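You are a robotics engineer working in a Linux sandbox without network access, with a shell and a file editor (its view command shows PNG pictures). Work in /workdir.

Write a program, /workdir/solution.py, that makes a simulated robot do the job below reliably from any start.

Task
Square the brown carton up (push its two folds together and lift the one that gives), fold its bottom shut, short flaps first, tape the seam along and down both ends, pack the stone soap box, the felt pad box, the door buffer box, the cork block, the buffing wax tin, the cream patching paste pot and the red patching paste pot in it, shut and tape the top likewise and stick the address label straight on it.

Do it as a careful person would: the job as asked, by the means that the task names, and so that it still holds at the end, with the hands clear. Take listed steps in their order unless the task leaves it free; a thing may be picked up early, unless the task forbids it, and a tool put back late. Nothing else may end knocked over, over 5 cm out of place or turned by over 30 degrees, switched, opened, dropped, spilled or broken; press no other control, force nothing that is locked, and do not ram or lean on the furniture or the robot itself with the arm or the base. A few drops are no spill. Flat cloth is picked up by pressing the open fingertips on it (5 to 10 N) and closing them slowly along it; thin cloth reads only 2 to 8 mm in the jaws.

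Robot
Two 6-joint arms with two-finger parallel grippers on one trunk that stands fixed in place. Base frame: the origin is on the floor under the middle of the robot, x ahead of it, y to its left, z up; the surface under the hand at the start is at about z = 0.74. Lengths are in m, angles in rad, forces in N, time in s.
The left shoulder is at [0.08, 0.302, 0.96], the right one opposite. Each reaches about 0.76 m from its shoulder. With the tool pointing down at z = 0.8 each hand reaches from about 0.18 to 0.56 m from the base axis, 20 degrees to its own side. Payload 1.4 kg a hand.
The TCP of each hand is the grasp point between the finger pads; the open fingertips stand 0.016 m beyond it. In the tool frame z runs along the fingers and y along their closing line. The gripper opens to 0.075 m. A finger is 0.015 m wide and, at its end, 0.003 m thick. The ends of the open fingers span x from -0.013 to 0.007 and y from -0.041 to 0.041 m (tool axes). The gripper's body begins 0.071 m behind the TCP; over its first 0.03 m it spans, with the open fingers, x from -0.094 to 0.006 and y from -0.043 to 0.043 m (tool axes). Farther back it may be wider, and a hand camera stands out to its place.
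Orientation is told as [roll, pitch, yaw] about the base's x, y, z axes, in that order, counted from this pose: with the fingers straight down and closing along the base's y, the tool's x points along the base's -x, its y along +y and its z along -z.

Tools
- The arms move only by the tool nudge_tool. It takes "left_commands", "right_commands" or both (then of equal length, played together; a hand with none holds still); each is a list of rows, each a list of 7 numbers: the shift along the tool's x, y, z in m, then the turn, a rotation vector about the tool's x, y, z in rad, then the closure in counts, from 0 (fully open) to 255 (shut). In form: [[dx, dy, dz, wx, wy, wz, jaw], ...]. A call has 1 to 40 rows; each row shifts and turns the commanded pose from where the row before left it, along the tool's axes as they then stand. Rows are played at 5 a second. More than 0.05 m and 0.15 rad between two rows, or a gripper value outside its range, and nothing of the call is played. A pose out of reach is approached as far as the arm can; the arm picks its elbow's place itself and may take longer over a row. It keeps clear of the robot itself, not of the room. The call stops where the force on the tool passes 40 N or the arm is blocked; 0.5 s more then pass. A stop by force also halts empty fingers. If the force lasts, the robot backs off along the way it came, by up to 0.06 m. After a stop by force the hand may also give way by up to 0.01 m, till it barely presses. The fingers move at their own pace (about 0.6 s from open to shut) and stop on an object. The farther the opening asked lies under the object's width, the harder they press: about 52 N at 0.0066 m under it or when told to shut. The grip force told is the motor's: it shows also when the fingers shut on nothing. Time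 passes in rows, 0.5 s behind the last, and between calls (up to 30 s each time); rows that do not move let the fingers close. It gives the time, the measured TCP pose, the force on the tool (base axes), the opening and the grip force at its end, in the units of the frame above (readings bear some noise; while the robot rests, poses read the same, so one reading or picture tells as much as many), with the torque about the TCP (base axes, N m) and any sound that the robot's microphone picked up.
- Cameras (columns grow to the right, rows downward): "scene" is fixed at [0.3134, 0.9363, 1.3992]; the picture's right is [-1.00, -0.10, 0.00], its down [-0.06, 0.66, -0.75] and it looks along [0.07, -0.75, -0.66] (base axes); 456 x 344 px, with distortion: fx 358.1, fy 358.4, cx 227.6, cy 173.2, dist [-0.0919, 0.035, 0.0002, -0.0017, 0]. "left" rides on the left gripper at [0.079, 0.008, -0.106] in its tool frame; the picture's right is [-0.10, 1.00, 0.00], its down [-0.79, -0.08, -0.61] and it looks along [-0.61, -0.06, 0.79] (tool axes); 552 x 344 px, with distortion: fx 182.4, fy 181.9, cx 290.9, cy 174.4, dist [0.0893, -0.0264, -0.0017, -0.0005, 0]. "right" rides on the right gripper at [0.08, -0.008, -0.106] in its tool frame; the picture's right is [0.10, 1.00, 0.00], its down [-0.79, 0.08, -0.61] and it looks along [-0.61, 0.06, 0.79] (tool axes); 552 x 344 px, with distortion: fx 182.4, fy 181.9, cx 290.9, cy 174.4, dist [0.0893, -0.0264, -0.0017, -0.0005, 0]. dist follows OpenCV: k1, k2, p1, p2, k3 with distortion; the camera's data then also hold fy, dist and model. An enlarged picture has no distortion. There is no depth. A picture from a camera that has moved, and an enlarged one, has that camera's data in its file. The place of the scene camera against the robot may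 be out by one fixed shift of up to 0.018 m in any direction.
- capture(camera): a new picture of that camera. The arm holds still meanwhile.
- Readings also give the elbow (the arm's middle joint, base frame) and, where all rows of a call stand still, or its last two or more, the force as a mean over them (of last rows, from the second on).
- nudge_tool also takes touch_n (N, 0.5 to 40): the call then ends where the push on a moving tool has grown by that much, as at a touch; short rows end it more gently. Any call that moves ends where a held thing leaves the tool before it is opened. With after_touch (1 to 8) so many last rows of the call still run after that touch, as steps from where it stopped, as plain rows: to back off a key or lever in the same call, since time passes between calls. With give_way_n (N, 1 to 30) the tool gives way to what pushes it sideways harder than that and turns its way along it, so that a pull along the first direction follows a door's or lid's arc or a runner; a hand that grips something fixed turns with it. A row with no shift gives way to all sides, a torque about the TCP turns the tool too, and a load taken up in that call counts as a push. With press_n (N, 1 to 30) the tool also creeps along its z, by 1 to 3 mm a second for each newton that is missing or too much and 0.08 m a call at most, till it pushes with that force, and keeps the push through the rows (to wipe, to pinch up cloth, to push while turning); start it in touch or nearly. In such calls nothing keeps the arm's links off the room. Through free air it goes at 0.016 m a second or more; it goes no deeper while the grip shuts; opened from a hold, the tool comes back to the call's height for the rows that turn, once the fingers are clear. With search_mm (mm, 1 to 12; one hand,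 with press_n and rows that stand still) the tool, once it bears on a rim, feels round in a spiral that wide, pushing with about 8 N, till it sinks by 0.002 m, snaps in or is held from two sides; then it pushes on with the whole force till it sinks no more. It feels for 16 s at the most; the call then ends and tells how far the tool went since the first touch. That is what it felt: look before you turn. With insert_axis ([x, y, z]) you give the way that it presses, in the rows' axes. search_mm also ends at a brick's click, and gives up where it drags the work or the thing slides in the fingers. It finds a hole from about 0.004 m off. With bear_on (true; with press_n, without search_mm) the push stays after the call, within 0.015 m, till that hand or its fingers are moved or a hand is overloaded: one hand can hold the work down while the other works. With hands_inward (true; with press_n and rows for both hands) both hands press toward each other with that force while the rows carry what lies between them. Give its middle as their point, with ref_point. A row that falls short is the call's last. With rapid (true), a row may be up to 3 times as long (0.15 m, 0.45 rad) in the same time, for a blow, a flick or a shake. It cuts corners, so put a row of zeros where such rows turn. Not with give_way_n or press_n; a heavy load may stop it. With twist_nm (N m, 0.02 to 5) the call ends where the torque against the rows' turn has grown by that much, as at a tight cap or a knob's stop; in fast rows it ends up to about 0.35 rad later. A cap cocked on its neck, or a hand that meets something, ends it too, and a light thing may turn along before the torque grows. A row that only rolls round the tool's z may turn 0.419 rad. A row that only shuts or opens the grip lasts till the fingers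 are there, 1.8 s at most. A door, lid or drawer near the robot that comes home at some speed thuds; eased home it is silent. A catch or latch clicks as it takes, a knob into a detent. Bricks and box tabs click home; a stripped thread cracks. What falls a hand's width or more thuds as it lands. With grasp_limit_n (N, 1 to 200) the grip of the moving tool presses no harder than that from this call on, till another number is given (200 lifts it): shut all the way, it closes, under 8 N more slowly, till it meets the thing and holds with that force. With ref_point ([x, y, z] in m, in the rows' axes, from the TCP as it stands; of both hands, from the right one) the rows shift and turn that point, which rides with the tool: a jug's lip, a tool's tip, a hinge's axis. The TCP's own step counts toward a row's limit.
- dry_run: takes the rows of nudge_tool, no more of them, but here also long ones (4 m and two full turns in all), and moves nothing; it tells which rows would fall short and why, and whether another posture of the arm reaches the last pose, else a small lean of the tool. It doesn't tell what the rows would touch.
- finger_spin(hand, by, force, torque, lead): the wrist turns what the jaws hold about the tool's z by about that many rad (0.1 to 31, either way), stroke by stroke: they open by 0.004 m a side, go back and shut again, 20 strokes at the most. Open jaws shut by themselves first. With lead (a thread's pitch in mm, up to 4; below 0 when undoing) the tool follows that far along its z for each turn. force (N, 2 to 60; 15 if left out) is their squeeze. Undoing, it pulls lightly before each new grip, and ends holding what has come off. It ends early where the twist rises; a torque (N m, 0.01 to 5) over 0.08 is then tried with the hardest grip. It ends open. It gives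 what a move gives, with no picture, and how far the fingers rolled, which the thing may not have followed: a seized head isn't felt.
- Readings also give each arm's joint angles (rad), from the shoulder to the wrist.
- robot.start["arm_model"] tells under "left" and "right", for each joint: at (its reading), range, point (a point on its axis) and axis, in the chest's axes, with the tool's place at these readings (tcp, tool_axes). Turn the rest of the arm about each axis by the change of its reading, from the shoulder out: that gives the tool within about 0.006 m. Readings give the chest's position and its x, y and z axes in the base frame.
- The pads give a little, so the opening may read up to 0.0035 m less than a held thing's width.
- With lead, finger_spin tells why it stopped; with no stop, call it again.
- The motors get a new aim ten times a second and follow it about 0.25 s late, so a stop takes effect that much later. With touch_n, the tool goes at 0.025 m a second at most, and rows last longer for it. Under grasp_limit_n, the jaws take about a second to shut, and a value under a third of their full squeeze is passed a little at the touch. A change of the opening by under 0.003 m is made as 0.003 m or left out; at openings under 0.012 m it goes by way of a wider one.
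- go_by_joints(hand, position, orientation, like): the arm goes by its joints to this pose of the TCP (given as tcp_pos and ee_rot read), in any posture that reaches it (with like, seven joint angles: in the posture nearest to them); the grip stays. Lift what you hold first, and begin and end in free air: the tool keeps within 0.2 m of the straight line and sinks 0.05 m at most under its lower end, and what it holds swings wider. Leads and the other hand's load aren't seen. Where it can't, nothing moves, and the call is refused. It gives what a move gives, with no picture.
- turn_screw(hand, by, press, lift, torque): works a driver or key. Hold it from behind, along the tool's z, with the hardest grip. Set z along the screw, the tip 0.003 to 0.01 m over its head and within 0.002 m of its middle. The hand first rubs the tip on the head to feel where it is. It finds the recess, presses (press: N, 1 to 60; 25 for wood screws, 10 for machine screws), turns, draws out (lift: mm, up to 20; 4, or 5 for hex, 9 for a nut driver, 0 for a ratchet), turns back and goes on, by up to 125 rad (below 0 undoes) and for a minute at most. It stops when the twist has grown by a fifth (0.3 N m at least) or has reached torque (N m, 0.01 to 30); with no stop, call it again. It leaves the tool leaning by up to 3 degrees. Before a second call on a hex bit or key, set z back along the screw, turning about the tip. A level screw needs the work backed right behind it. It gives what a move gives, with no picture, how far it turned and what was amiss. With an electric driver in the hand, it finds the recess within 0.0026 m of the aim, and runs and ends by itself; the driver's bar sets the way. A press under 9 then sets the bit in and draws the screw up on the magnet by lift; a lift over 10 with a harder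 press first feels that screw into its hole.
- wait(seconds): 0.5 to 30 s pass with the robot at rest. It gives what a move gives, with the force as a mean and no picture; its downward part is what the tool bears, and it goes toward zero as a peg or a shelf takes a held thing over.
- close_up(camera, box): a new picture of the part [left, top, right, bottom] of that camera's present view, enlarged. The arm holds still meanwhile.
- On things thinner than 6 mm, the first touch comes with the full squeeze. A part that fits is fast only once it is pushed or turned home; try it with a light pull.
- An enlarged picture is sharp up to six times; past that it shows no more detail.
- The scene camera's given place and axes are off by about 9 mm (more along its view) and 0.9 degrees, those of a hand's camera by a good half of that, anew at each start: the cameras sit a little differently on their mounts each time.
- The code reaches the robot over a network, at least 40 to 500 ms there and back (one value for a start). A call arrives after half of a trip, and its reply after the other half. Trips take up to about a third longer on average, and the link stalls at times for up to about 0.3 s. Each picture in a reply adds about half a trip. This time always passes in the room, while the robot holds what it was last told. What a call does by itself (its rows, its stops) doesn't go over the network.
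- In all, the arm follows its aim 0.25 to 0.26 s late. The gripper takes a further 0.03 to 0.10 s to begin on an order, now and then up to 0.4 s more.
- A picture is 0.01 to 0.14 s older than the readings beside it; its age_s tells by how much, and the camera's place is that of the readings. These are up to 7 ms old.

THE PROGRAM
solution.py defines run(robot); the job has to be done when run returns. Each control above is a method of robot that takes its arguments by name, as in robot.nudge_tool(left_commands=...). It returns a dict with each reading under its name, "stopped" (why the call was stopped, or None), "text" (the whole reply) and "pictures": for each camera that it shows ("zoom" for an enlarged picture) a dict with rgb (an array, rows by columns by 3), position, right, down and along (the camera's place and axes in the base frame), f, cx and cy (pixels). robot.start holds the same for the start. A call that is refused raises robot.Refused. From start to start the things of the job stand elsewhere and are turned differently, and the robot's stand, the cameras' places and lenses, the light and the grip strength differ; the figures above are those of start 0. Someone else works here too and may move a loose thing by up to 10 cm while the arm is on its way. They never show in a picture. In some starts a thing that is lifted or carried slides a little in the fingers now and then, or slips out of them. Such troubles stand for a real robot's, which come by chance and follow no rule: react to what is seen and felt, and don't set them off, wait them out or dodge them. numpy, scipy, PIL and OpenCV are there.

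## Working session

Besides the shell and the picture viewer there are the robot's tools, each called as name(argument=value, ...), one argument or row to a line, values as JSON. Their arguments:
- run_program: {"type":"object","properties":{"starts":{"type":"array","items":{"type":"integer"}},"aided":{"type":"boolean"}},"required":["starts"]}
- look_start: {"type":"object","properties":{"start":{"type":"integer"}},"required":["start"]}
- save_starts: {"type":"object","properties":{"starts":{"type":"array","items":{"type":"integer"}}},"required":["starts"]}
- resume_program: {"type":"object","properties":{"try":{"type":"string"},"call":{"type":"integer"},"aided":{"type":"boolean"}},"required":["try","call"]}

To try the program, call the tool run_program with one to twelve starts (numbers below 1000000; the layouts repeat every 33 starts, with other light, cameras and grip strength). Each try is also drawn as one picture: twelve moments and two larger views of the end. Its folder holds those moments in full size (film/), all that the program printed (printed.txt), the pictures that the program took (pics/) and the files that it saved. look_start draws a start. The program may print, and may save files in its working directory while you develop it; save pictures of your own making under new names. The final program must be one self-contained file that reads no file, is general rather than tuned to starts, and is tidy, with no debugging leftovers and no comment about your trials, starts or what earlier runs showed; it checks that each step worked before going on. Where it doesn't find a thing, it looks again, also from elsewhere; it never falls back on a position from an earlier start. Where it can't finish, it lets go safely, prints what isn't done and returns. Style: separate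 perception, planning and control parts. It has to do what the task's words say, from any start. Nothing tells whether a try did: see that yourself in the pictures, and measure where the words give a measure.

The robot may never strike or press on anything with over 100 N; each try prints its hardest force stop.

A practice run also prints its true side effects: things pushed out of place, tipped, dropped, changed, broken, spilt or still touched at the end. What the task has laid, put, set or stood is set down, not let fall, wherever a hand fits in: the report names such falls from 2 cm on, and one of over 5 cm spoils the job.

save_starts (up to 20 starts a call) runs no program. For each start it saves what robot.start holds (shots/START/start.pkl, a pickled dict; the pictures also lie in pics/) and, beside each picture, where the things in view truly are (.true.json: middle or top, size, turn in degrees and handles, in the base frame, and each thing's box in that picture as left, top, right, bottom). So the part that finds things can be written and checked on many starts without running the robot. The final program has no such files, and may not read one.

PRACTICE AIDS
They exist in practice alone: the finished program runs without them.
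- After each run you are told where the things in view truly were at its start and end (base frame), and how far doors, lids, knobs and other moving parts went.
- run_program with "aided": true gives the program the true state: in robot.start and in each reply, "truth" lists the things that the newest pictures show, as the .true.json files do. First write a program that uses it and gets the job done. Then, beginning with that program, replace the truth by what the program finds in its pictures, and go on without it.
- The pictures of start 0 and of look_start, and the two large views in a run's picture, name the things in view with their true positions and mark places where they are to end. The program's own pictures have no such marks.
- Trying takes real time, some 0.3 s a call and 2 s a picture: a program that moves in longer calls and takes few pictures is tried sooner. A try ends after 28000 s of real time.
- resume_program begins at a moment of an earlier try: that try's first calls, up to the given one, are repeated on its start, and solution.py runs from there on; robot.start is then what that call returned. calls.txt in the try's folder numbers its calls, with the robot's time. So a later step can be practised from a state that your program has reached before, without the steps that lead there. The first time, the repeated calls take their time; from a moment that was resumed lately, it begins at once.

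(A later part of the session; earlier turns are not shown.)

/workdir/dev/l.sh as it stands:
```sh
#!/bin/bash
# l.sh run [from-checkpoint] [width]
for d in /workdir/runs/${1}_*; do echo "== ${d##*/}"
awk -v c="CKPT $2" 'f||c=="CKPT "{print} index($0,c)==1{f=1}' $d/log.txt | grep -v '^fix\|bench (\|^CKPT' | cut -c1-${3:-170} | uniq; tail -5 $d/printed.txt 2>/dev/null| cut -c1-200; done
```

```bash
cd /workdir; cat dev/dbg.py; dev/l.sh 091 00 | sed -n '150,260p'; ls runs/091_start65/v | wc -l; ls runs/091_start65/v | tail -22
```

```text
import time,pickle,os,sys,json,traceback
import job
from job import *
np.set_printoptions(precision=4,suppress=True,linewidth=200)
_log=[None]
def log(*a):
    if _log[0] is None: _log[0]=open('log.txt','a')
    print(*a,file=_log[0],flush=True)
class D: cv=[];sounds=True;n=0;T={};all=[];tag='';keep=True;verbose=False;split=0;strict=True;fix=(.009,.001,1.2)
_call=Rig.call;_look=Rig.look;_play=Rig.play
def note(r):
    for t in r.get('truth',[]):
        t=dict(t)
        for k in ('centre','top'):
            if k in t: t[k]=(about_z(rad(D.fix[2]))@t[k]+[D.fix[0],D.fix[1],0]).round(4).tolist()
        if 'yaw' in t: t['yaw']+=D.fix[2]
        D.T[t['name'].replace('brown carton ','')]=dict(t,n=D.n)
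    if 'truth' in r: D.all=r['truth']
def call(s,tool,**k):
    r=_call(s,tool,**k);D.n+=1;note(r)
    for l in r.get('text','').split('\n'):
        if l and ':' not in l[:45] and 'joints allow' not in l and tool not in('capture','close_up'): log(f'    #{D.n} NOTE',l)
    if r.get('heard') and D.sounds and set(str(r['heard']).replace(',','').split())-{'rip'}: log(f'    #{D.n} heard',r['heard'])
    return r
def look(s,camera,box=None):
    v=_look(s,camera,box)
    if D.keep:
        os.makedirs('v',exist_ok=True);nm=f"v/{D.n:03d}_{camera[0]}{'z' if box is not None else ''}_{sys._getframe(2).f_code.co_name[:8]}"
        cv2.imwrite(nm+'.png',v.rgb[...,::-1]);pickle.dump((v,D.all),open(nm+'.pkl','wb'));v.name=nm
    return v
def caller():
    fr=sys._getframe(2)
    while fr.f_code.co_name in('go','attempt','<listcomp>','settle'): fr=fr.f_back
    return fr
def play(s,*paths,**k):
    fr=caller();tag=fr.f_code.co_name
    for p in paths:
        m=min(reach_margin(p.hand,r[0]) for r in p.rows)
        if m<0: log('  !! margin',tag,fr.f_lineno,p.hand,round(m,2),[np.degrees(solve_arm(p.hand,r[0])[0]).round() for r in p.rows if reach_margin(p.hand,r[0])==m][0])
    n=max(len(p.rows) for p in paths)
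    if D.split and n>2*D.split and tag in D.verbose and sys._getframe(1).f_code.co_name!='go':
        import copy
        for i in range(0,n,D.split):
            qs=[copy.copy(p) for p in paths]
            for q in qs: q.rows=q.rows[i:i+D.split] or q.rows[-1:]
            _play(s,*qs,**k);D.each(s,f' .{i+D.split}',[p.hand for p in paths])
        return
    try: _play(s,*paths,**k)
    except Stopped as e:
        log(f'  STOP #{D.n} {tag}:{fr.f_lineno}',str(e)[:150]);show(s,'   ',[p.hand for p in paths]);raise
    if tag=='push_folds':
        L=fr.f_locals
        if 'at_fold' not in L: D.pf=['z%.1f'%(s.miss('right')[2]*1e3)]
        elif s.arms['right'].push.any(): D.pf.append('%s s%.0f'%((s.miss('right')*1e3).round().astype(int),L['span']()*1e3))
    if tag=='roll' and 'top' in fr.f_locals:
        L=fr.f_locals;p,R=s.pose('right');q=p+R@on_gun(*ROLLER_AT)-L['carton'].centre
        tag='roll %.0f %.0f %.0f'%(q@L['carton'].left*1e3,q@L['carton'].far*1e3,(q[2]+BENCH-L['top'])*1e3)
    if D.verbose is True or D.verbose and tag.split()[0] in D.verbose: show(s,tag,[p.hand for p in paths],True)
D.each=lambda *a:show(*a)
Rig.call=call;Rig.look=look;Rig.play=play
def state():
    o=[]
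    for k,t in D.T.items():
        if t['n']>=D.n and 'now' in t and abs(t['now'])>2.5 and 'wall' not in k and not('bottom' in k and abs(t['now']-90)<1): o.append(f"{''.join(w[0] for w in k.split())}={t['now']:.0f}")
    if any(k.endswith('wall') and t['n']>=D.n for k,t in D.T.items()) and abs(shear())>3: o.append(f'W={90-shear():.1f}')
    t=D.T.get('brown carton')
    if t and t['n']>=D.n: o.append(f"|{[round(x*1000) for x in t['centre']]} y{t['yaw']:.0f} t{t['tilt']}")
    return ' '.join(sorted(o))
def show(g,tag='',hands=HANDS,st=True):
    o=f"#{D.n} t={g.reply['clock']:.0f} {tag}"
    for h in hands:
        p,R=g.pose(h)
        o+=f" {h[0].upper()}{(p*1000).round().astype(int).tolist()} e{(g.miss(h)*1000).round().astype(int).tolist()} F{np.round(g.reply[h+'_wrist_force']).astype(int).tolist()} w{g.width(h)*1000:.0f}"
    log((o+(' '+state() if st else '')).replace(', ',','))
def ckpt(obj,name):
    g=obj if isinstance(obj,Rig) else obj.rig
    rb,rp=g.robot,g.reply;g.robot=None;g.reply={k:v for k,v in rp.items() if k!='pictures'}
    pickle.dump((obj,D.n,D.T,D.all,D.fix),open(f'ck_{name}.pkl','wb'));g.robot,g.reply=rb,rp
    log('CKPT',name,'call',D.n,'t',rp['clock'])
def restore(robot,path):
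    obj,D.n,D.T,D.all,D.fix=pickle.load(open('/workdir/runs/'+path,'rb'))
    (obj if isinstance(obj,Rig) else obj.rig).robot=robot
    return obj
def shear():
    ws=[(v['n'],v['now'] if 'back' not in k else 180-v['now']) for k,v in D.T.items() if k.endswith('wall')]
    return 90-max(ws)[1]
def t_flat():
    t=D.T['brown carton'];return Place(t['centre'],t['yaw']+90)
def t_lying():
    t=D.T['brown carton'];p=Place(t['centre'],wrap(t['yaw']+90,180));return Place(p.at(-0.0765*sind(shear())),p.yaw)
def t_stand():
    t=D.T['brown carton'];sh=shear();a=wrap(t['yaw']+90,180);fr=np.array(t['centre']);i=np.array(D.T['inside']['top'])
    s=np.sign((i-fr)@heading(a));return Place(fr+s*0.0765*heading(a-sh),a-sh/2)
def t_gun():
    t=D.T['red tape gun'];p=Place(t['centre'],t['yaw']);return Place(p.at(0.008,0.033),p.yaw)
def zoom(g,point,half,cam='scene'):
    v=g.lenses[cam] if cam=='scene' else g.look(cam)
    u=v.project(np.array(point,float));r=half*v.lens[0,0]/norm(point-v.position);H,W=v.rgb.shape[:2]
    return g.look(cam,[max(0,u[0]-r*1.3),max(0,u[1]-r),min(W,u[0]+r*1.3),min(H,u[1]+r)])
def edge(c,d): return Place(c.at(0,d),c.yaw)
def t_up():
    t=D.T['brown carton'];a=t['yaw']+90
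    return Place(np.array(t['centre'])-.0765*heading(a-shear()*0),a)
def fmt(p): return '(%.0f,%.0f,%.1f)'%(p.centre[0]*1e3,p.centre[1]*1e3,p.yaw)
def tplace(t): return Place(about_z(rad(D.fix[2]))@t['centre']+[D.fix[0],D.fix[1],0],t['yaw']+D.fix[2]+90*(t['size'][0]<t['size'][1]))
def t_inside(c):
    o=[]
    for t in D.all:
        if any(w in t['name'] for w in('box','pot','tin','cork')):
            p=about_z(rad(D.fix[2]))@t['centre']+[D.fix[0],D.fix[1],0]-c.centre
            if norm(p[:2])<.13: o.append('%s(%.0f,%.0f,%.0f y%.0f t%d)'%(t['name'][:4],p@c.left*1e3,p@c.far*1e3,(p[2]-t['size'][2]/2)*1e3,wrap(t['yaw']+D.fix[2]-c.yaw-90*(t['size'][0]>=t['size'][1]),180),t['tilt']))
    return ' '.join(o)
def align(j):
    "rigid shift from truth to the robot's frame, from the goods as found"
    a,b=[],[]
    for g in GOODS[:5]:
        if g.name in D.T: a.append(D.T[g.name]['centre']);b.append(j.places[g].centre)
    if 'red tape gun' in D.T: a.append(t_gun().centre);b.append(j.places['gun'].centre)
    if len(a)<3: return
    a,b=np.array(a)[:,:2],np.array(b)[:,:2];ca,cb=a.mean(0),b.mean(0);H=(a-ca).T@(b-cb);th=np.arctan2(H[0,1]-H[1,0],H[0,0]+H[1,1])
    R=about_z(th)[:2,:2];sh=cb-R@ca;D.fix=(*sh,np.degrees(th));D.T={}
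    log('fix',np.round(D.fix,4),'res',(np.linalg.norm(a@R.T+sh-b,axis=1)*1e3).round())
def wrapm(cls,name,before=None,after=None):
    f=getattr(cls,name)
    def w(s,*a,**k):
        if before: before(s,*a,**k)
        r=f(s,*a,**k)
        if after: after(s,r,*a,**k)
        return r
    w.__name__=name;setattr(cls,name,w)
def t_carton(c):
    try:
        t=D.T['brown carton']
        if t['n']<D.n-1: return '?'
        if c.lying: p=Place(t['centre'],c.place.yaw+wrap(t['yaw']+90-c.place.yaw,180));q=p.centre-c.place.centre
        else:
            a=c.place.yaw+wrap(t['yaw']+90-c.place.yaw,180);q=np.array(t['centre'])-c.place.centre;s=np.sign(q@c.place.far);p=Place(t['centre'],a);q=q-s*.0765*p.far
        return 'err(%.0f,%.0f,%.1f)'%(q@c.place.left*1e3,q@c.place.far*1e3,p.yaw-c.place.yaw)
    except Exception as e: return repr(e)
_fc=job.fit_carton
def fc(carton,sights,*a):
    c,f=_fc(carton,sights,*a);D.fits.append(f'{f.score:.2f}/e{f.edges:.2f}/v{f.in_view:.2f}')
    if D.keep and hasattr(sights[0].view,'name'): pickle.dump((carton,a,c,[x.view.name for x in sights],[x.bench_tone for x in sights],D.T,D.fix),open(f'v/fit_{D.n:03d}_{len(D.fits)}.pk','wb'))
    return c,f
D.fits=[];job.fit_carton=fc
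def after_see(j,r,*a,**k):
    c=j.carton
    log(f"#{D.n} t={j.rig.reply['clock']:.0f} see<{sys._getframe(2).f_code.co_name}",c.end,'lying'*c.lying,fmt(c.place),' '.join(f'{k[0]}{v:.0f}' for k,v in c.angles.items() if v),*D.fits,t_carton(c),state());D.fits=[]
wrapm(Job,'see_carton',None,after_see)
_fit=job.fit
def dfit(*a):
    f=_fit(*a)
    if sys._getframe(1).f_code.co_name=='still_there':
        L=sys._getframe(1).f_locals;log(f"#{D.n} still {str(L['thing'])[:9]} {f.score:.2f}/v{f.in_view:.2f}",fmt(f.place),'d%.0f,%.0f'%(norm(f.place.centre-L['old'].centre)*1e3,f.place.yaw-L['old'].yaw))
    return f
job.fit=dfit
_tc=job.tape_cover
def tc(c,s,side):
    r=_tc(c,s,side);D.cv.append(round(r,2))
    if side==-1: log(f'#{D.n} cover',D.cv);D.cv=[]
    if D.keep: pickle.dump((c,[s.view.name],[s.bench_tone]),open(f'v/cover_{D.n:03d}_{s.view.camera[0]}.pk','wb'))
    return r
job.tape_cover=tc
wrapm(Job,'search',lambda j,t:log(f'#{D.n} SEARCH',t),lambda j,r,t:log(f'#{D.n}  found',fmt(j.places[t])))
wrapm(Hands,'back_off',lambda h:log(f'#{D.n} back_off'))
wrapm(Hands,'push_folds',None,lambda h,r,f,rise:log(f'#{D.n} push_folds',rise,bool(r),*D.pf,state()))
wrapm(Hands,'lift_good',None,lambda h,r,g,p:log(f'#{D.n} lift',g.good.name[:9],r,'w%.0f'%(h.rig.width('left')*1e3),'turn%d p%d r%d a%d s%d'%(g.turn,g.pitch,g.roll,g.askew,g.shift*1e3)))
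wrapm(Hands,'lift_gun',None,lambda h,r,*a:log(f'#{D.n} lift gun',r,'w%.0f'%(h.rig.width('right')*1e3)))
STEPS='survey make_room square_up stand_up fold_shut tape turn_over pack fold_shut tape put_gun_back stick_label'.split()
def steps(robot,first=0,last=99,ck=None):
    "run steps first..last of the job with a checkpoint after each"
    if ck: j=restore(robot,ck)
    else: D.fix=(0,0,0);note(robot.start);j=Job(robot)
    for i,nm in list(enumerate(STEPS))[first:last+1]:
        keep=D.keep;D.keep=keep and i>0
        try: getattr(j,nm)()
        except Exception as e:
            log('FAILED',i,nm,repr(e),''.join(traceback.format_tb(e.__traceback__)[-3:])[-500:] if not isinstance(e,Trouble) else '',*D.fits);D.fits=[];j.rig.look('scene');return j
        D.keep=keep
        if i==0: align(j);log(*[str(t)[:5]+fmt(p) for t,p in j.places.items()],'bench',fmt(j.bench))
        if nm=='pack': log(t_inside(j.carton.place))
        ckpt(j,f'{i:02d}')
    return j
def clamp_each(s,tag,hs):
    t=D.T['brown carton'];yaw=t['yaw']+90;tl=t['tilt'];c=np.array(t['centre'])
    ax=-heading(yaw)*cosd(tl)+Z*sind(tl);up=heading(yaw)*sind(tl)+Z*cosd(tl);lf=heading(yaw+90)
    log(tag,*[(np.array([ax,up,lf])@(s.tip(h)-c)*1e3).round().astype(int) for h in HANDS],*[(s.miss(h)*1e3).round().astype(int) for h in HANDS],*[np.round(s.reply[h+'_wrist_force']).astype(int) for h in HANDS],state())
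#163 still gun 1.05/v0.82 (303,-377,60.4) d3,0
#167 lift gun True w22
    #184 heard snap
#193 t=449 see<tape bottom  (435,-30,54.1) l90 r90 f90 n90 0.69/e0.56/v0.98 0.49/e0.43/v0.94 err(-2,1,1.2) lbf=93 rbf=92 |[394, -94, 866] y-35 t90
#196 cover [1.0, 1.0, 1.0, 0.86]
#206 t=479 see<roll top lying (446,39,22.0)  0.72/e0.57/v0.99 0.43/e0.26/v0.96 err(4,5,0.4) lbf=92 |[448, 45, 895] y-68 t180
#215 t=500 see<roll top  (429,28,25.7)  0.65/e0.60/v0.99 0.30/e0.29/v0.99 err(5,2,-0.4) |[497, 66, 792] y-65 t90
#230 t=532 see<fold top  (427,30,25.1) l-53 r-51 0.73/e0.59/v0.98 err(4,1,0.2) ltf=-51 rtf=-50 |[495, 67, 792] y-65 t90
#234 still stone soa 0.47/v1.00 (347,504,39.9) d38,2
#234 SEARCH stone soap box
#237  found (382,531,37.5)
#241 still stone soa 1.13/v1.00 (380,530,37.5) d2,0
#245 lift stone soa True w48 turn0 p28 r0 a0 s-10
#253 t=578 see<pack top  (426,32,25.4) l-53 r-51 0.71/e0.57/v0.98 err(2,1,-0.0) ltf=-51 rtf=-50 |[495, 67, 792] y-65 t90
#256 still felt pad  0.97/v1.00 (441,360,-60.6) d1,0
#259 lift felt pad  True w44 turn0 p5 r0 a0 s12
#268 t=610 see<pack top  (426,33,25.0) l-53 r-51 0.65/e0.53/v0.99 err(1,2,0.4) ltf=-51 rtf=-50 |[496, 67, 792] y-65 t90
#272 still door buff 1.01/v1.00 (457,519,244.2) d1,1
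#277 lift door buff True w39 turn180 p-3 r0 a0 s14
#286 t=648 see<pack top  (427,32,25.0) l-53 r-51 0.73/e0.59/v0.98 err(3,1,-0.7) ltf=-51 rtf=-50 |[496, 67, 792] y-66 t90
#289 still cork bloc 1.07/v1.00 (655,311,37.0) d4,3
#292 lift cork bloc True w44 turn0 p30 r0 a0 s-10
#301 t=681 see<pack top  (425,33,25.6) l-53 r-51 0.70/e0.56/v0.98 err(3,2,-0.3) ltf=-51 rtf=-50 |[494, 69, 792] y-65 t90
#305 still buffing w 1.04/v1.00 (295,296,0.0) d4,0
#308 lift buffing w True w53 turn-1 p3 r0 a0 s0
#317 t=714 see<pack top  (424,36,25.8) l-53 r-51 0.70/e0.59/v0.98 err(2,0,-0.5) ltf=-51 rtf=-50 |[492, 70, 792] y-65 t90
#321 still cream pat 1.11/v1.00 (383,322,0.0) d2,0
#324 lift cream pat True w45 turn3 p10 r0 a0 s0
#333 t=746 see<pack top  (424,34,26.5) l-53 r-51 0.70/e0.58/v0.98 err(3,0,-1.2) ltf=-51 rtf=-50 |[492, 70, 792] y-65 t90
#336 still red patch 1.07/v1.00 (362,404,38.9) d5,0
#339 lift red patch True w45 turn-20 p10 r0 a0 s0
#348 t=778 see<pack top  (426,36,26.9) l-53 r-51 0.68/e0.56/v0.99 err(2,-2,-1.5) ltf=-51 rtf=-50 |[492, 70, 792] y-65 t90
ston(-67,-39,7 y-1 t0) felt(2,-45,3 y-1 t0) door(75,10,8 y0 t0) cork(-65,35,7 y12 t0) buff(-0,40,4 y68 t0) patc(9,-35,35 y-35 t0) patc(3,29,34 y65 t0)
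#367 t=833 see<fold top  (425,34,26.4) l90 r88 0.72/e0.58/v0.99 err(3,-1,-1.1) ltf=92 rtf=89 |[492, 70, 792] y-65 t90
#376 t=856 see<slide_to top  (438,-34,49.9) l90 r88 0.65/e0.57/v0.99 0.28/e0.21/v0.94 err(4,-0,0.4) ltf=92 |[484, 27, 792] y-40 t90
#391 t=885 see<fold top  (442,-40,50.3) l90 r88 f66 n54 0.66/e0.55/v1.00 err(11,1,0.0) btf=52 ftf=52 ltf=92 |[484, 27, 792] y-40 t90
#394 still gun 1.07/v0.82 (305,-378,59.7) d2,-1
#397 lift gun True w22
    #404 heard snap, rip
    #412 heard rip, snap, rip
    #414 heard snap
#422 t=975 see<tape top  (435,-36,49.3) l90 r88 f90 n90 0.73/e0.63/v1.00 0.52/e0.44/v1.00 err(3,3,1.0) btf=90 ftf=90 ltf=92 rtf=90 |[484, 27, 792] y-40 t90
#425 cover [1.0, 1.0, 1.0, 1.0]
#434 t=1001 see<slide_to top  (440,73,-3.4) l90 r88 f90 n90 0.75/e0.59/v0.95 0.27/e0.18/v1.00 err(1,3,0.7) btf=90 ftf=90 ltf=92 rtf=90 |[520, 71, 792] y-93 t90
#443 t=1021 see<slide_to top  (439,67,6.6) l90 r88 f90 n90 0.74/e0.59/v0.95 0.74/e0.59/v0.95 err(5,3,0.8) btf=90 ftf=90 ltf=91 rtf=90 |[517, 82, 792] y-83 t90
#445 still gun 1.16/v0.84 (308,-382,58.4) d5,-1
#448 lift gun True w22
#454 still label 1.33/v0.93 (445,-459,24.1) d3,0
#475 t=1108 see<stick_label top  (437,70,7.2) l90 r88 f90 n90 0.72/e0.59/v0.94 err(1,5,0.2) btf=90 ftf=90 ltf=91 |[517, 82, 792] y-83 t90
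184
fit_206_2.pk
fit_215_1.pk
fit_215_2.pk
fit_230_1.pk
fit_253_1.pk
fit_268_1.pk
fit_286_1.pk
fit_301_1.pk
fit_317_1.pk
fit_333_1.pk
fit_348_1.pk
fit_367_1.pk
fit_376_1.pk
fit_376_2.pk
fit_391_1.pk
fit_422_1.pk
fit_422_2.pk
fit_434_1.pk
fit_434_2.pk
fit_443_1.pk
fit_443_2.pk
fit_475_1.pk
```

```bash
cd /workdir; ls runs/091_start65 runs/091_start65/film; ls runs/091_start65/v/*.png | tail -14; cat dev/mos.py; python3 dev/mos.py runs/091_start65 3 0.8 'v/4[2-7]*.png'
```

```text
runs/091_start65:
calls.txt
ck_00.pkl
ck_01.pkl
ck_02.pkl
ck_03.pkl
ck_04.pkl
ck_05.pkl
ck_06.pkl
ck_07.pkl
ck_08.pkl
ck_09.pkl
ck_10.pkl
ck_11.pkl
film
film.png
log.txt
pics
printed.txt
solution.py
v

runs/091_start65/film:
00_0s.png
01_43s.png
02_86s.png
03_130s.png
04_185s.png
05_276s.png
06_352s.png
07_485s.png
08_670s.png
09_879s.png
10_975s.png
11_1109s.png
runs/091_start65/v/421_lz_see_cart.png
runs/091_start65/v/422_rz_see_cart.png
runs/091_start65/v/424_lz_<genexpr.png
runs/091_start65/v/425_rz_<genexpr.png
runs/091_start65/v/433_lz_see_cart.png
runs/091_start65/v/434_rz_see_cart.png
runs/091_start65/v/442_lz_see_cart.png
runs/091_start65/v/443_rz_see_cart.png
runs/091_start65/v/445_r_still_th.png
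runs/091_start65/v/454_r_still_th.png
runs/091_start65/v/458_r_stick_la.png
runs/091_start65/v/463_r_stick_la.png
runs/091_start65/v/474_lz_see_cart.png
runs/091_start65/v/475_rz_see_cart.png
import sys,glob,cv2,numpy as np,os
# usage: mos.py rundir cols scale idx...   (idx = prefix of picture file); hand pictures are turned upright
d=sys.argv[1];cols=int(sys.argv[2]);sc=float(sys.argv[3]);ims=[]
fs=[]
for a in sys.argv[4:]:
    if '-' in a and a.replace('-','').isdigit():
        lo,hi=map(int,a.split('-'))
        for i in range(lo,hi+1): fs+=sorted(glob.glob(f'{d}/pics/{i:03d}_*.png'))
    elif a.isdigit(): fs+=sorted(glob.glob(f'{d}/pics/{int(a):03d}_*.png'))
    else: fs+=sorted(glob.glob(f'{d}/{a}'))
for f in fs:
    im=cv2.imread(f)
    im=cv2.resize(im,None,fx=sc,fy=sc,interpolation=cv2.INTER_CUBIC if sc>1 else cv2.INTER_AREA)
    cv2.putText(im,os.path.basename(f)[:-4],(4,16),0,0.5,(255,0,255),1,cv2.LINE_AA);ims.append(im)
H=max(i.shape[0] for i in ims);W=max(i.shape[1] for i in ims)
ims=[cv2.copyMakeBorder(i,0,H-i.shape[0],0,W-i.shape[1],0) for i in ims]
while len(ims)%cols: ims.append(np.zeros_like(ims[0]))
cv2.imwrite('/workdir/tmp/m.png',np.vstack([np.hstack(ims[i:i+cols]) for i in range(0,len(ims),cols)]))
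```

View /workdir/tmp/m.png

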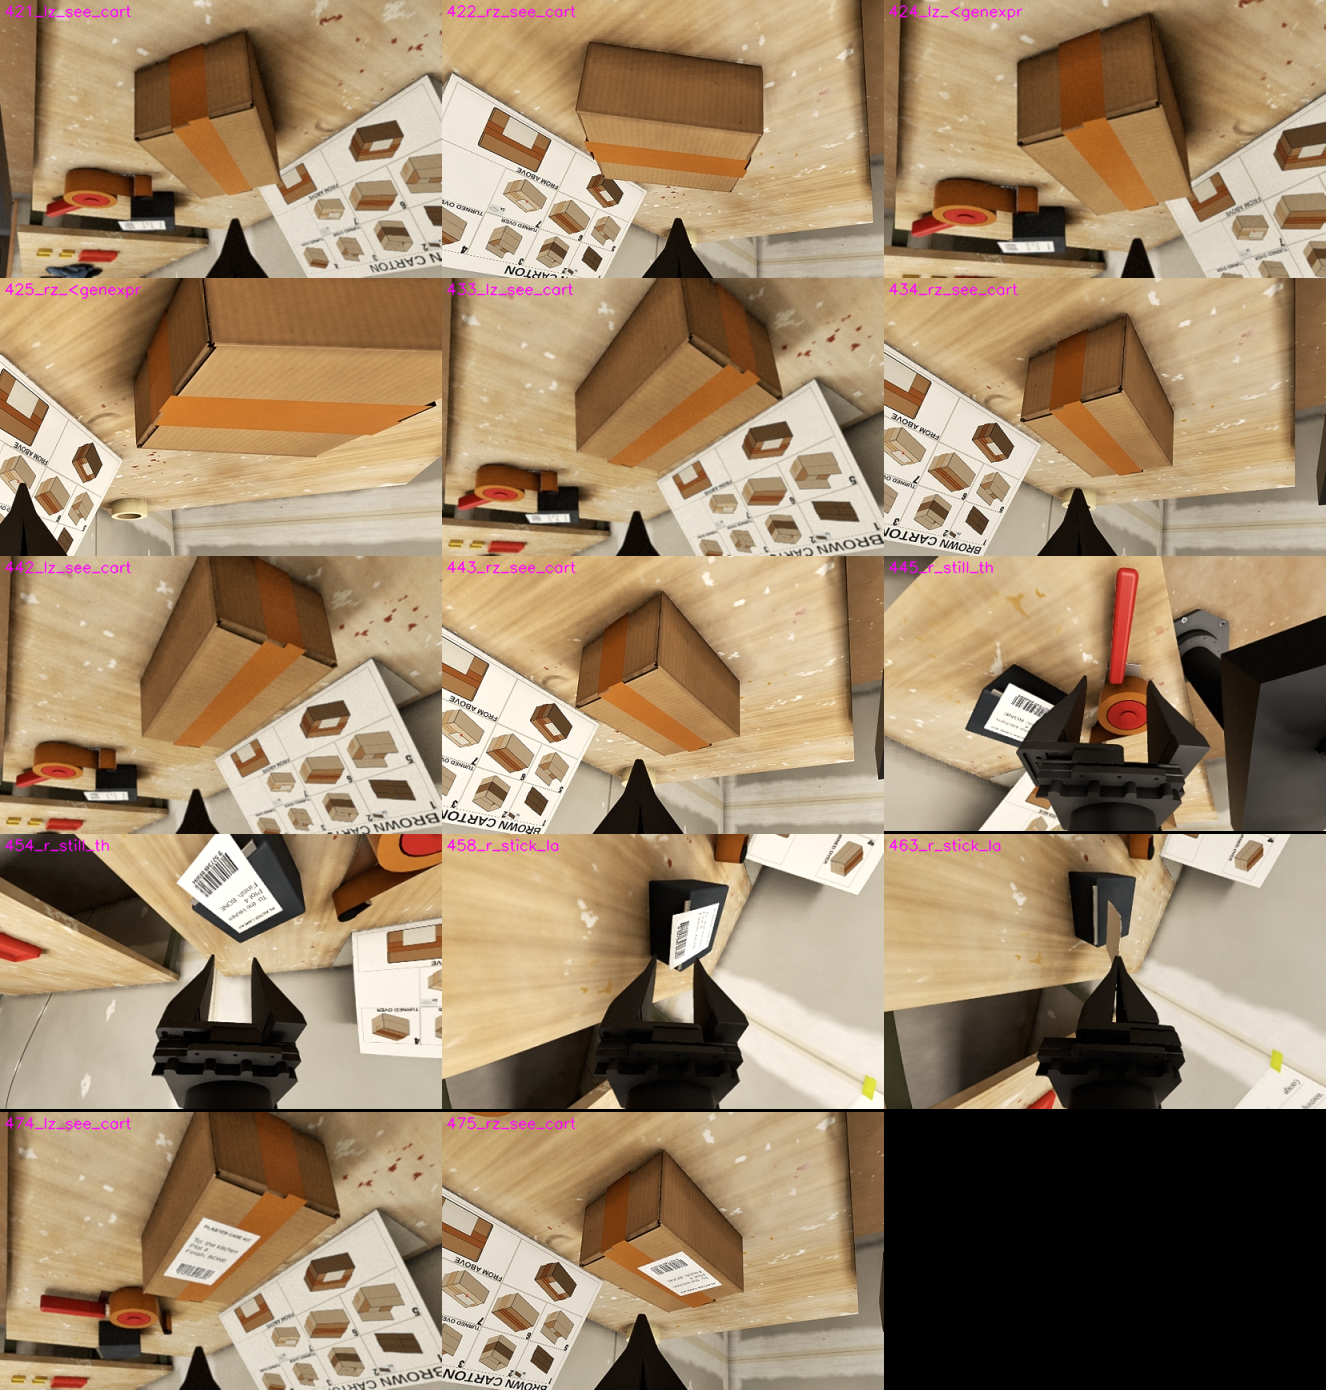

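```bash
cd /workdir; python3 - <<'E'
import cv2,numpy as np
d='runs/091_start65/v/'
def c(f,x,y,w=70,h=55):
    im=cv2.imread(d+f);return cv2.resize(im[max(0,y-h):y+h,max(0,x-w):x+w],(560,440),interpolation=cv2.INTER_CUBIC)
import glob
print([f.split('/')[-1] for f in sorted(glob.glob(d+'19*.png'))])
a=c('424_lz_<genexpr.png',250,150);b=c('442_lz_see_cart.png',350,110);e=c('425_rz_<genexpr.png',205,155);f=c('434_rz_see_cart.png',225,150)
g=c('195_lz_<genexpr.png',260,170,140,110);h=c('196_rz_<genexpr.png',230,165,140,110)
cv2.imwrite('tmp/m.png',np.vstack([np.hstack([a,b,g]),np.hstack([e,f,h])]))
E
sed -n '398,420p' runs/091_start65/calls.txt | cut -c1-200; sed -n '168,190p' runs/091_start65/calls.txt | cut -c1-160
```

```text
['192_lz_see_cart.png', '193_rz_see_cart.png', '195_lz_<genexpr.png', '196_rz_<genexpr.png']
398 907.4 s nudge_tool
399 910.2 s nudge_tool
400 911.4 s nudge_tool
401 912.5 s nudge_tool
402 915.3 s nudge_tool
403 917.5 s nudge_tool
404 920.1 s nudge_tool
405 922.7 s nudge_tool
406 925.3 s nudge_tool
407 931.3 s nudge_tool
408 940.1 s nudge_tool
409 941.8 s nudge_tool
410 944.4 s nudge_tool
411 945.8 s nudge_tool
412 947.9 s nudge_tool
413 949.5 s nudge_tool
414 954.5 s nudge_tool
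415 956.9 s nudge_tool
416 962.9 s nudge_tool
417 964.1 s nudge_tool
418 966.3 s nudge_tool
419 969.5 s nudge_tool
420 975.1 s nudge_tool
168 379.1 s nudge_tool
169 381.9 s nudge_tool
170 383.1 s nudge_tool
171 384.3 s nudge_tool
172 387.3 s nudge_tool
173 389.6 s nudge_tool
174 392.2 s nudge_tool
175 394.7 s nudge_tool
176 397.6 s nudge_tool
177 403.5 s nudge_tool
178 412.1 s nudge_tool
179 413.7 s nudge_tool
180 416.3 s nudge_tool
181 417.7 s nudge_tool
182 419.9 s nudge_tool
183 421.5 s nudge_tool
184 426.5 s nudge_tool
185 429.1 s nudge_tool
186 435.1 s nudge_tool
187 436.3 s nudge_tool
188 437.5 s nudge_tool
189 439.8 s nudge_tool
190 443.1 s nudge_tool
```

View /workdir/tmp/m.png

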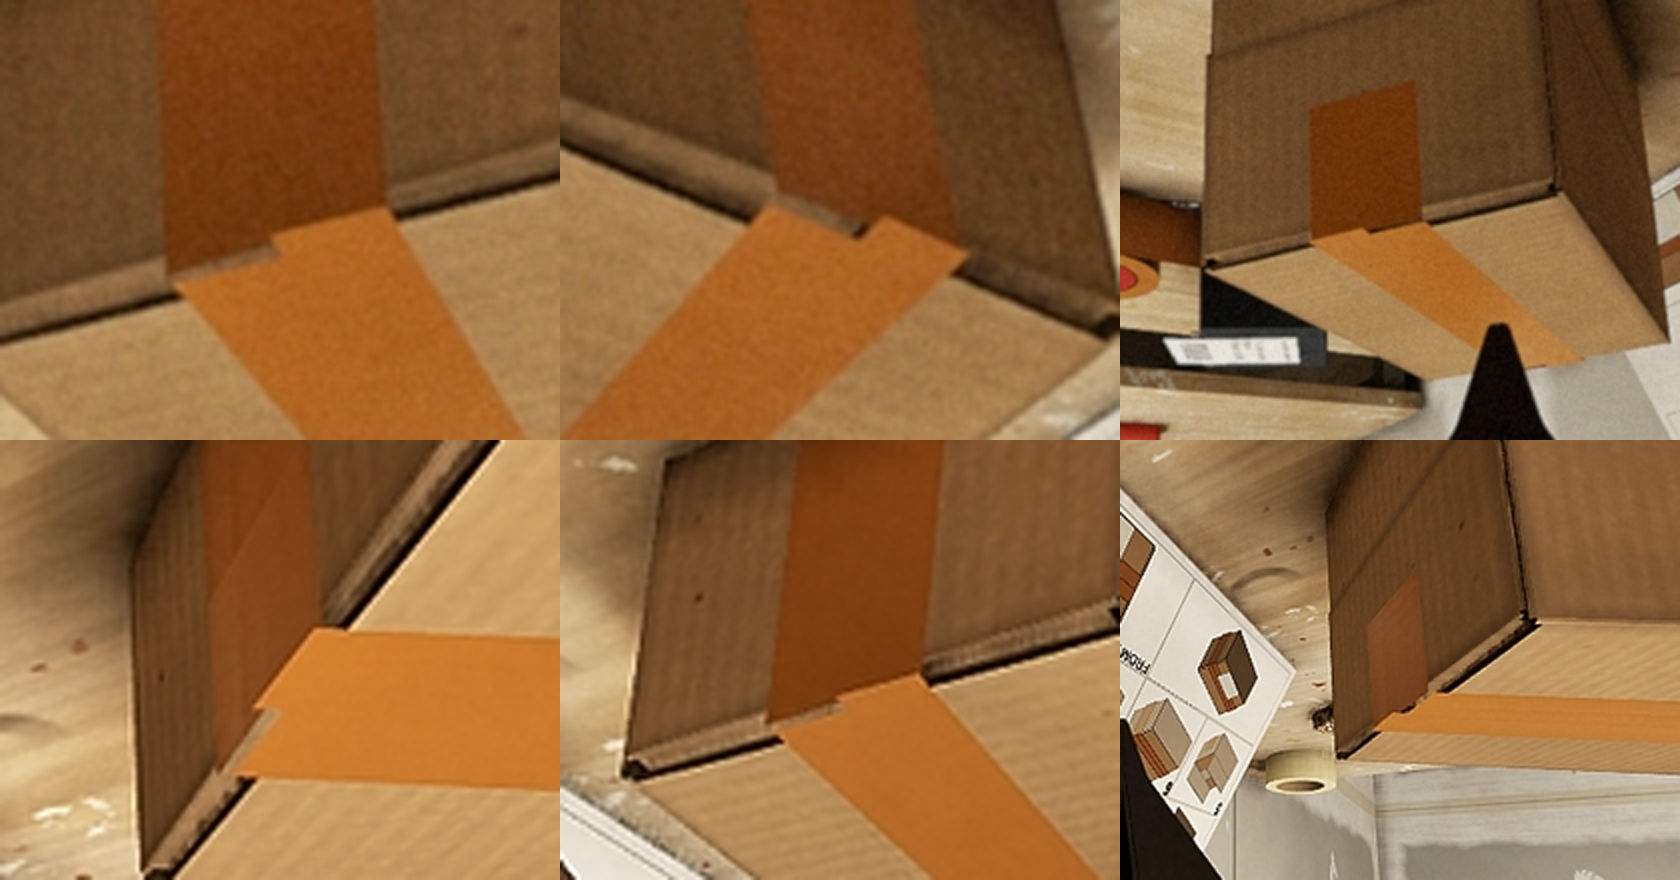

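```bash
cd /workdir; grep -l snap runs/*/log.txt | while read f; do echo $f $(grep -E "heard.*snap" $f | tr -s ' ' | tr '\n' ';' | cut -c1-150); done | tail -30; cat dev/dryall.py; sed -n 1,205p src/10_geometry.py | grep -E "^def |^[A-Z_, ]+ =" | cut -c1-170
```

```text
runs/059_start9/log.txt roller along -125 far -49 z -43 M [-0.56, -0.28, 0.12] [0.4273, -0.1033, 1.022] 80 ['red tape gun'] f: [2.269, -1.745] chest position: [-0.0005, 0.00
runs/063_start9/log.txt
runs/064_start9/log.txt #133 heard snap;heard: snap;
runs/066_start9/log.txt #133 heard snap; #135 heard snap;
runs/069_start9/log.txt #135 heard rip, snap;
runs/070_start9/log.txt #136 heard snap;
runs/071_start9/log.txt #136 heard snap;
runs/079_start9/log.txt #382 heard rip, snap, rip; #384 heard snap;
runs/089_start60/log.txt #173 heard snap; #209 heard snap;
runs/089_start62/log.txt #174 heard snap; #210 heard snap;
runs/089_start65/log.txt #185 heard snap; #221 heard snap;
runs/091_start60/log.txt #197 heard snap;
runs/091_start62/log.txt #186 heard snap;
runs/091_start65/log.txt #184 heard snap; #404 heard snap, rip; #412 heard rip, snap, rip; #414 heard snap;
from dbg_old import *
from s_tape import full,body
from s_gun import world
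from s_d2 import goods
from lay import layout
import copy,collections
BOARD={0:(.677,.025,-5),1:(.729,.078,0),2:(.735,.099,-1.3),3:(.728,-.159,.3),4:(.709,.064,1.6),5:(.719,.075,-2.8),6:(.626,-.13,11.2),7:(.769,.103,2.7),8:(.746,-.039,5.1),9:(.73,-.088,.9),10:(.82,.085,2)}
RIG=pickle.load(open('/workdir/runs/083_start33/ck_survey.pkl','rb'))[0].rig
class W: rows=0;bad=None;job=None;width=0
def dplay(s,*paths,**k):
    fr=sys._getframe(1)
    while fr.f_code.co_name in('go','attempt','<listcomp>'): free=True;fr=fr.f_back
    free=sys._getframe(1).f_code.co_name=='go' and fr.f_code.co_name!='see_carton'
    n=max(len(p.rows) for p in paths);hh=bd=cl=9;W.rows+=n+4;H=W.job.hands;who=''
    for i in range(n):
        for p in paths:
            a=s.arms[p.hand];a.goal,a.opening,a.push=p.rows[min(i,len(p.rows)-1)]
        if i%2 and i<n-1: continue
        hull={h:np.vstack([hand_hull(s.arms[h].opening),H.held.get(h,np.zeros((0,4)))]) for h in HANDS}
        b=[full(h,s.arms[h].goal,hull[h]) for h in HANDS]
        hh=min(hh,(cdist(b[0][0],b[1][0])-b[0][1][:,None]-b[1][1]).min());bd=min(bd,*[body(m[:-2],r[:-2]) for m,r in b])
        for h,(m,r) in zip(HANDS,b):
            if h in [p.hand for p in paths]:
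                for nm,B in H.blocks.items():
                    if free and 0<i<n-1 or nm=='board' or (nm in GOODS and fr.f_code.co_name not in('lift_good','set_down','put_in','move_good')) or (nm in('gun','label') and fr.f_code.co_name not in('lift_gun','take_gun','peel_label','lay_gun')):
                        d=(B.distances(m)-r).min()
                        if d<cl: cl,who=d,str(nm)[:8]
    m=min(reach_margin(p.hand,r[0]) for p in paths for r in p.rows);key=f'{fr.f_code.co_name}:{fr.f_lineno}'
    for nm,v,lim in(('reach',m,.03),('hands',hh,.012),('body',bd,.005),('hit '+who,cl,-.002)):
        if v<lim: W.bad[key+' '+nm]=min(W.bad.get(key+' '+nm,9),round(float(v),3))
Rig.play=dplay;Rig.pose=lambda s,h:s.arms[h].goal;Rig.wait=lambda s,t:setattr(W,'rows',W.rows+5*t)
def width(s,h):
    L=sys._getframe(1).f_locals;n=sys._getframe(1).f_code.co_name
    return L['grasp'].span if n=='lift_good' else .022 if n=='lift_gun' else s.arms[h].opening
Rig.width=width
Job.still_there=lambda s,*a,**k:True
class E:
    look=lambda *a:None
job.tape_cover=lambda *a:1
class F: score=edges=1;sure=True
job.fit_carton=lambda c,*a:(c,F)
def dry(s,stop=None):
    L,gun,bench=world(s);_,c,a=layout(s)
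    if not c[:2].any(): c,a=np.array([.5,.09,.74]),-28
    j=Job.__new__(Job);j.rig=copy.deepcopy(RIG);j.hands=Hands(j.rig);j.places={};j.carton=None;j.eyes=E();j.bench=bench;W.job=j;W.bad={};W.rows=0
    for h in HANDS: j.rig.arms[h].goal=REST[h];j.rig.arms[h].push=ZERO
    b=BOARD.get(s)
    if b: j.hands.blocks['board']=Board(Place(b[:2],b[2]))
    j.stations=Stations(bench,j.hands.blocks['board'].front if b else 9)
    for t,p in {**goods(s),'gun':gun,'label':L,'flat':Place(c,a).moved(-FLAT_WALL)}.items(): j.note(t,p)
    t=time.time();o=''
    for g in GOODS:
        if g not in j.places: j.note(g,Place([.5,.6-.07*len(o)],0));o+='?'
    try:
        for f in(j.make_room,j.square_up,j.stand_up,j.fold_shut,j.tape,j.turn_over,j.pack,j.fold_shut,j.tape,j.put_gun_back,j.stick_label,j.let_go):
            f()
            if f.__name__==stop: break
    except Trouble as e: o+=' TROUBLE '+str(e)
    return j,o+' %ds cpu%.0f'%(W.rows/5,time.time()-t)
if __name__=='__main__':
    seen={}
    for s in map(int,sys.argv[1:]):
        j,o=dry(s);new={k:v for k,v in W.bad.items() if k not in seen or v<seen[k]-.004};seen.update(new)
        print(s,o,fmt(j.gun_spot) if getattr(j,'gun_spot',0) else '',new,flush=True)
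X, Y, Z = np.eye(3)
ZERO = np.zeros(3)
HANDS = ('left', 'right')
SIDE = {'left': 1.0, 'right': -1.0}
BENCH = 0.74
LIMITS = np.array([[-2.583, 3.019], [-1.535, 2.059], [0.035, 3.054], [-1.535, 1.535], [0.035, 3.106], [-2.059, 2.059]])
UPPER, FORE, FORE_RISE, WRIST = 0.264, float(np.hypot(0.245, 0.06)), float(np.arctan2(0.06, 0.245)), 0.074
HAND = np.array([0.044, 0.0, 0.1663])
TIP = np.array([0.0, 0.0, 0.016])
CAMERA = np.array([0.08, 0.0, -0.106])
CAMERA_CUBE = np.array([0.088, 0.0, -0.124])
FINGER_END = np.array([0.0065, 0.003, 0.0])      # half the size of the shut fingers' end
OPEN = 0.075
DOWN = np.diag([-1.0, 1.0, -1.0])
def rad(degrees):
def sind(degrees):
def cosd(degrees):
def tand(degrees):
def wrap(degrees, period=360.0):
def norm(v):
def unit(v):
def cross(a, b):
def about_x(angle):
def about_y(angle):
def about_z(angle):
def turned(vector):
def rotvec(matrix):
def angle_between(a, b):
def heading(degrees):
def bearing(v):
def at_height(point, z):
def facing(yaw=0.0, pitch=0.0, roll=0.0, spin=0.0):
def pointing(along, camera_side):
def with_point(point, axes, local=TIP):
def shifted(pose, by):
def between(a, b, part):
def shoulder_of(hand):
def chain(hand, q):
def solve_arm(hand, pose):
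def reach_margin(hand, pose):
def joint_torques(hand, q, loads=()):
def hand_hull(opening):
def arm_balls(hand, pose, hull):
```

```bash
cd /workdir; head -4 runs/091_start59/log.txt | cut -c1-400; grep -h "patch" runs/089_start59/log.txt | head -8 | cut -c1-200; python3 dev/mos.py runs/091_start59 3 0.9 'v/06[3-6]*.png' 'v/07[09]*.png' 'v/08[26]*.png'
```

```text
fix [-0.0067 -0.0057  3.1511] res [3. 4. 6. 2. 3. 2.]
label(678,-325,18.7) stone(394,489,74.3) gun(589,-129,10.4) buffi(398,378,0.0) felt (604,603,-26.9) cream(514,411,0.0) flat(484,120,14.1) cork (671,307,162.3) red p(667,228,0.0) door (731,397,33.1) bench (332,115,2.7)
CKPT 00 call 50 t 67.0
#52 still gun 1.14/v0.86 (587,-133,9.2) d4,-1
#66 still red patch 0.62/v1.00 (661,228,0.0) d4,0
#66 SEARCH red patching paste pot
#73 still red patch 0.92/v1.00 (671,228,0.0) d1,0
#78 lift red patch True w45 turn-6 p32 r0 a0 s0
```

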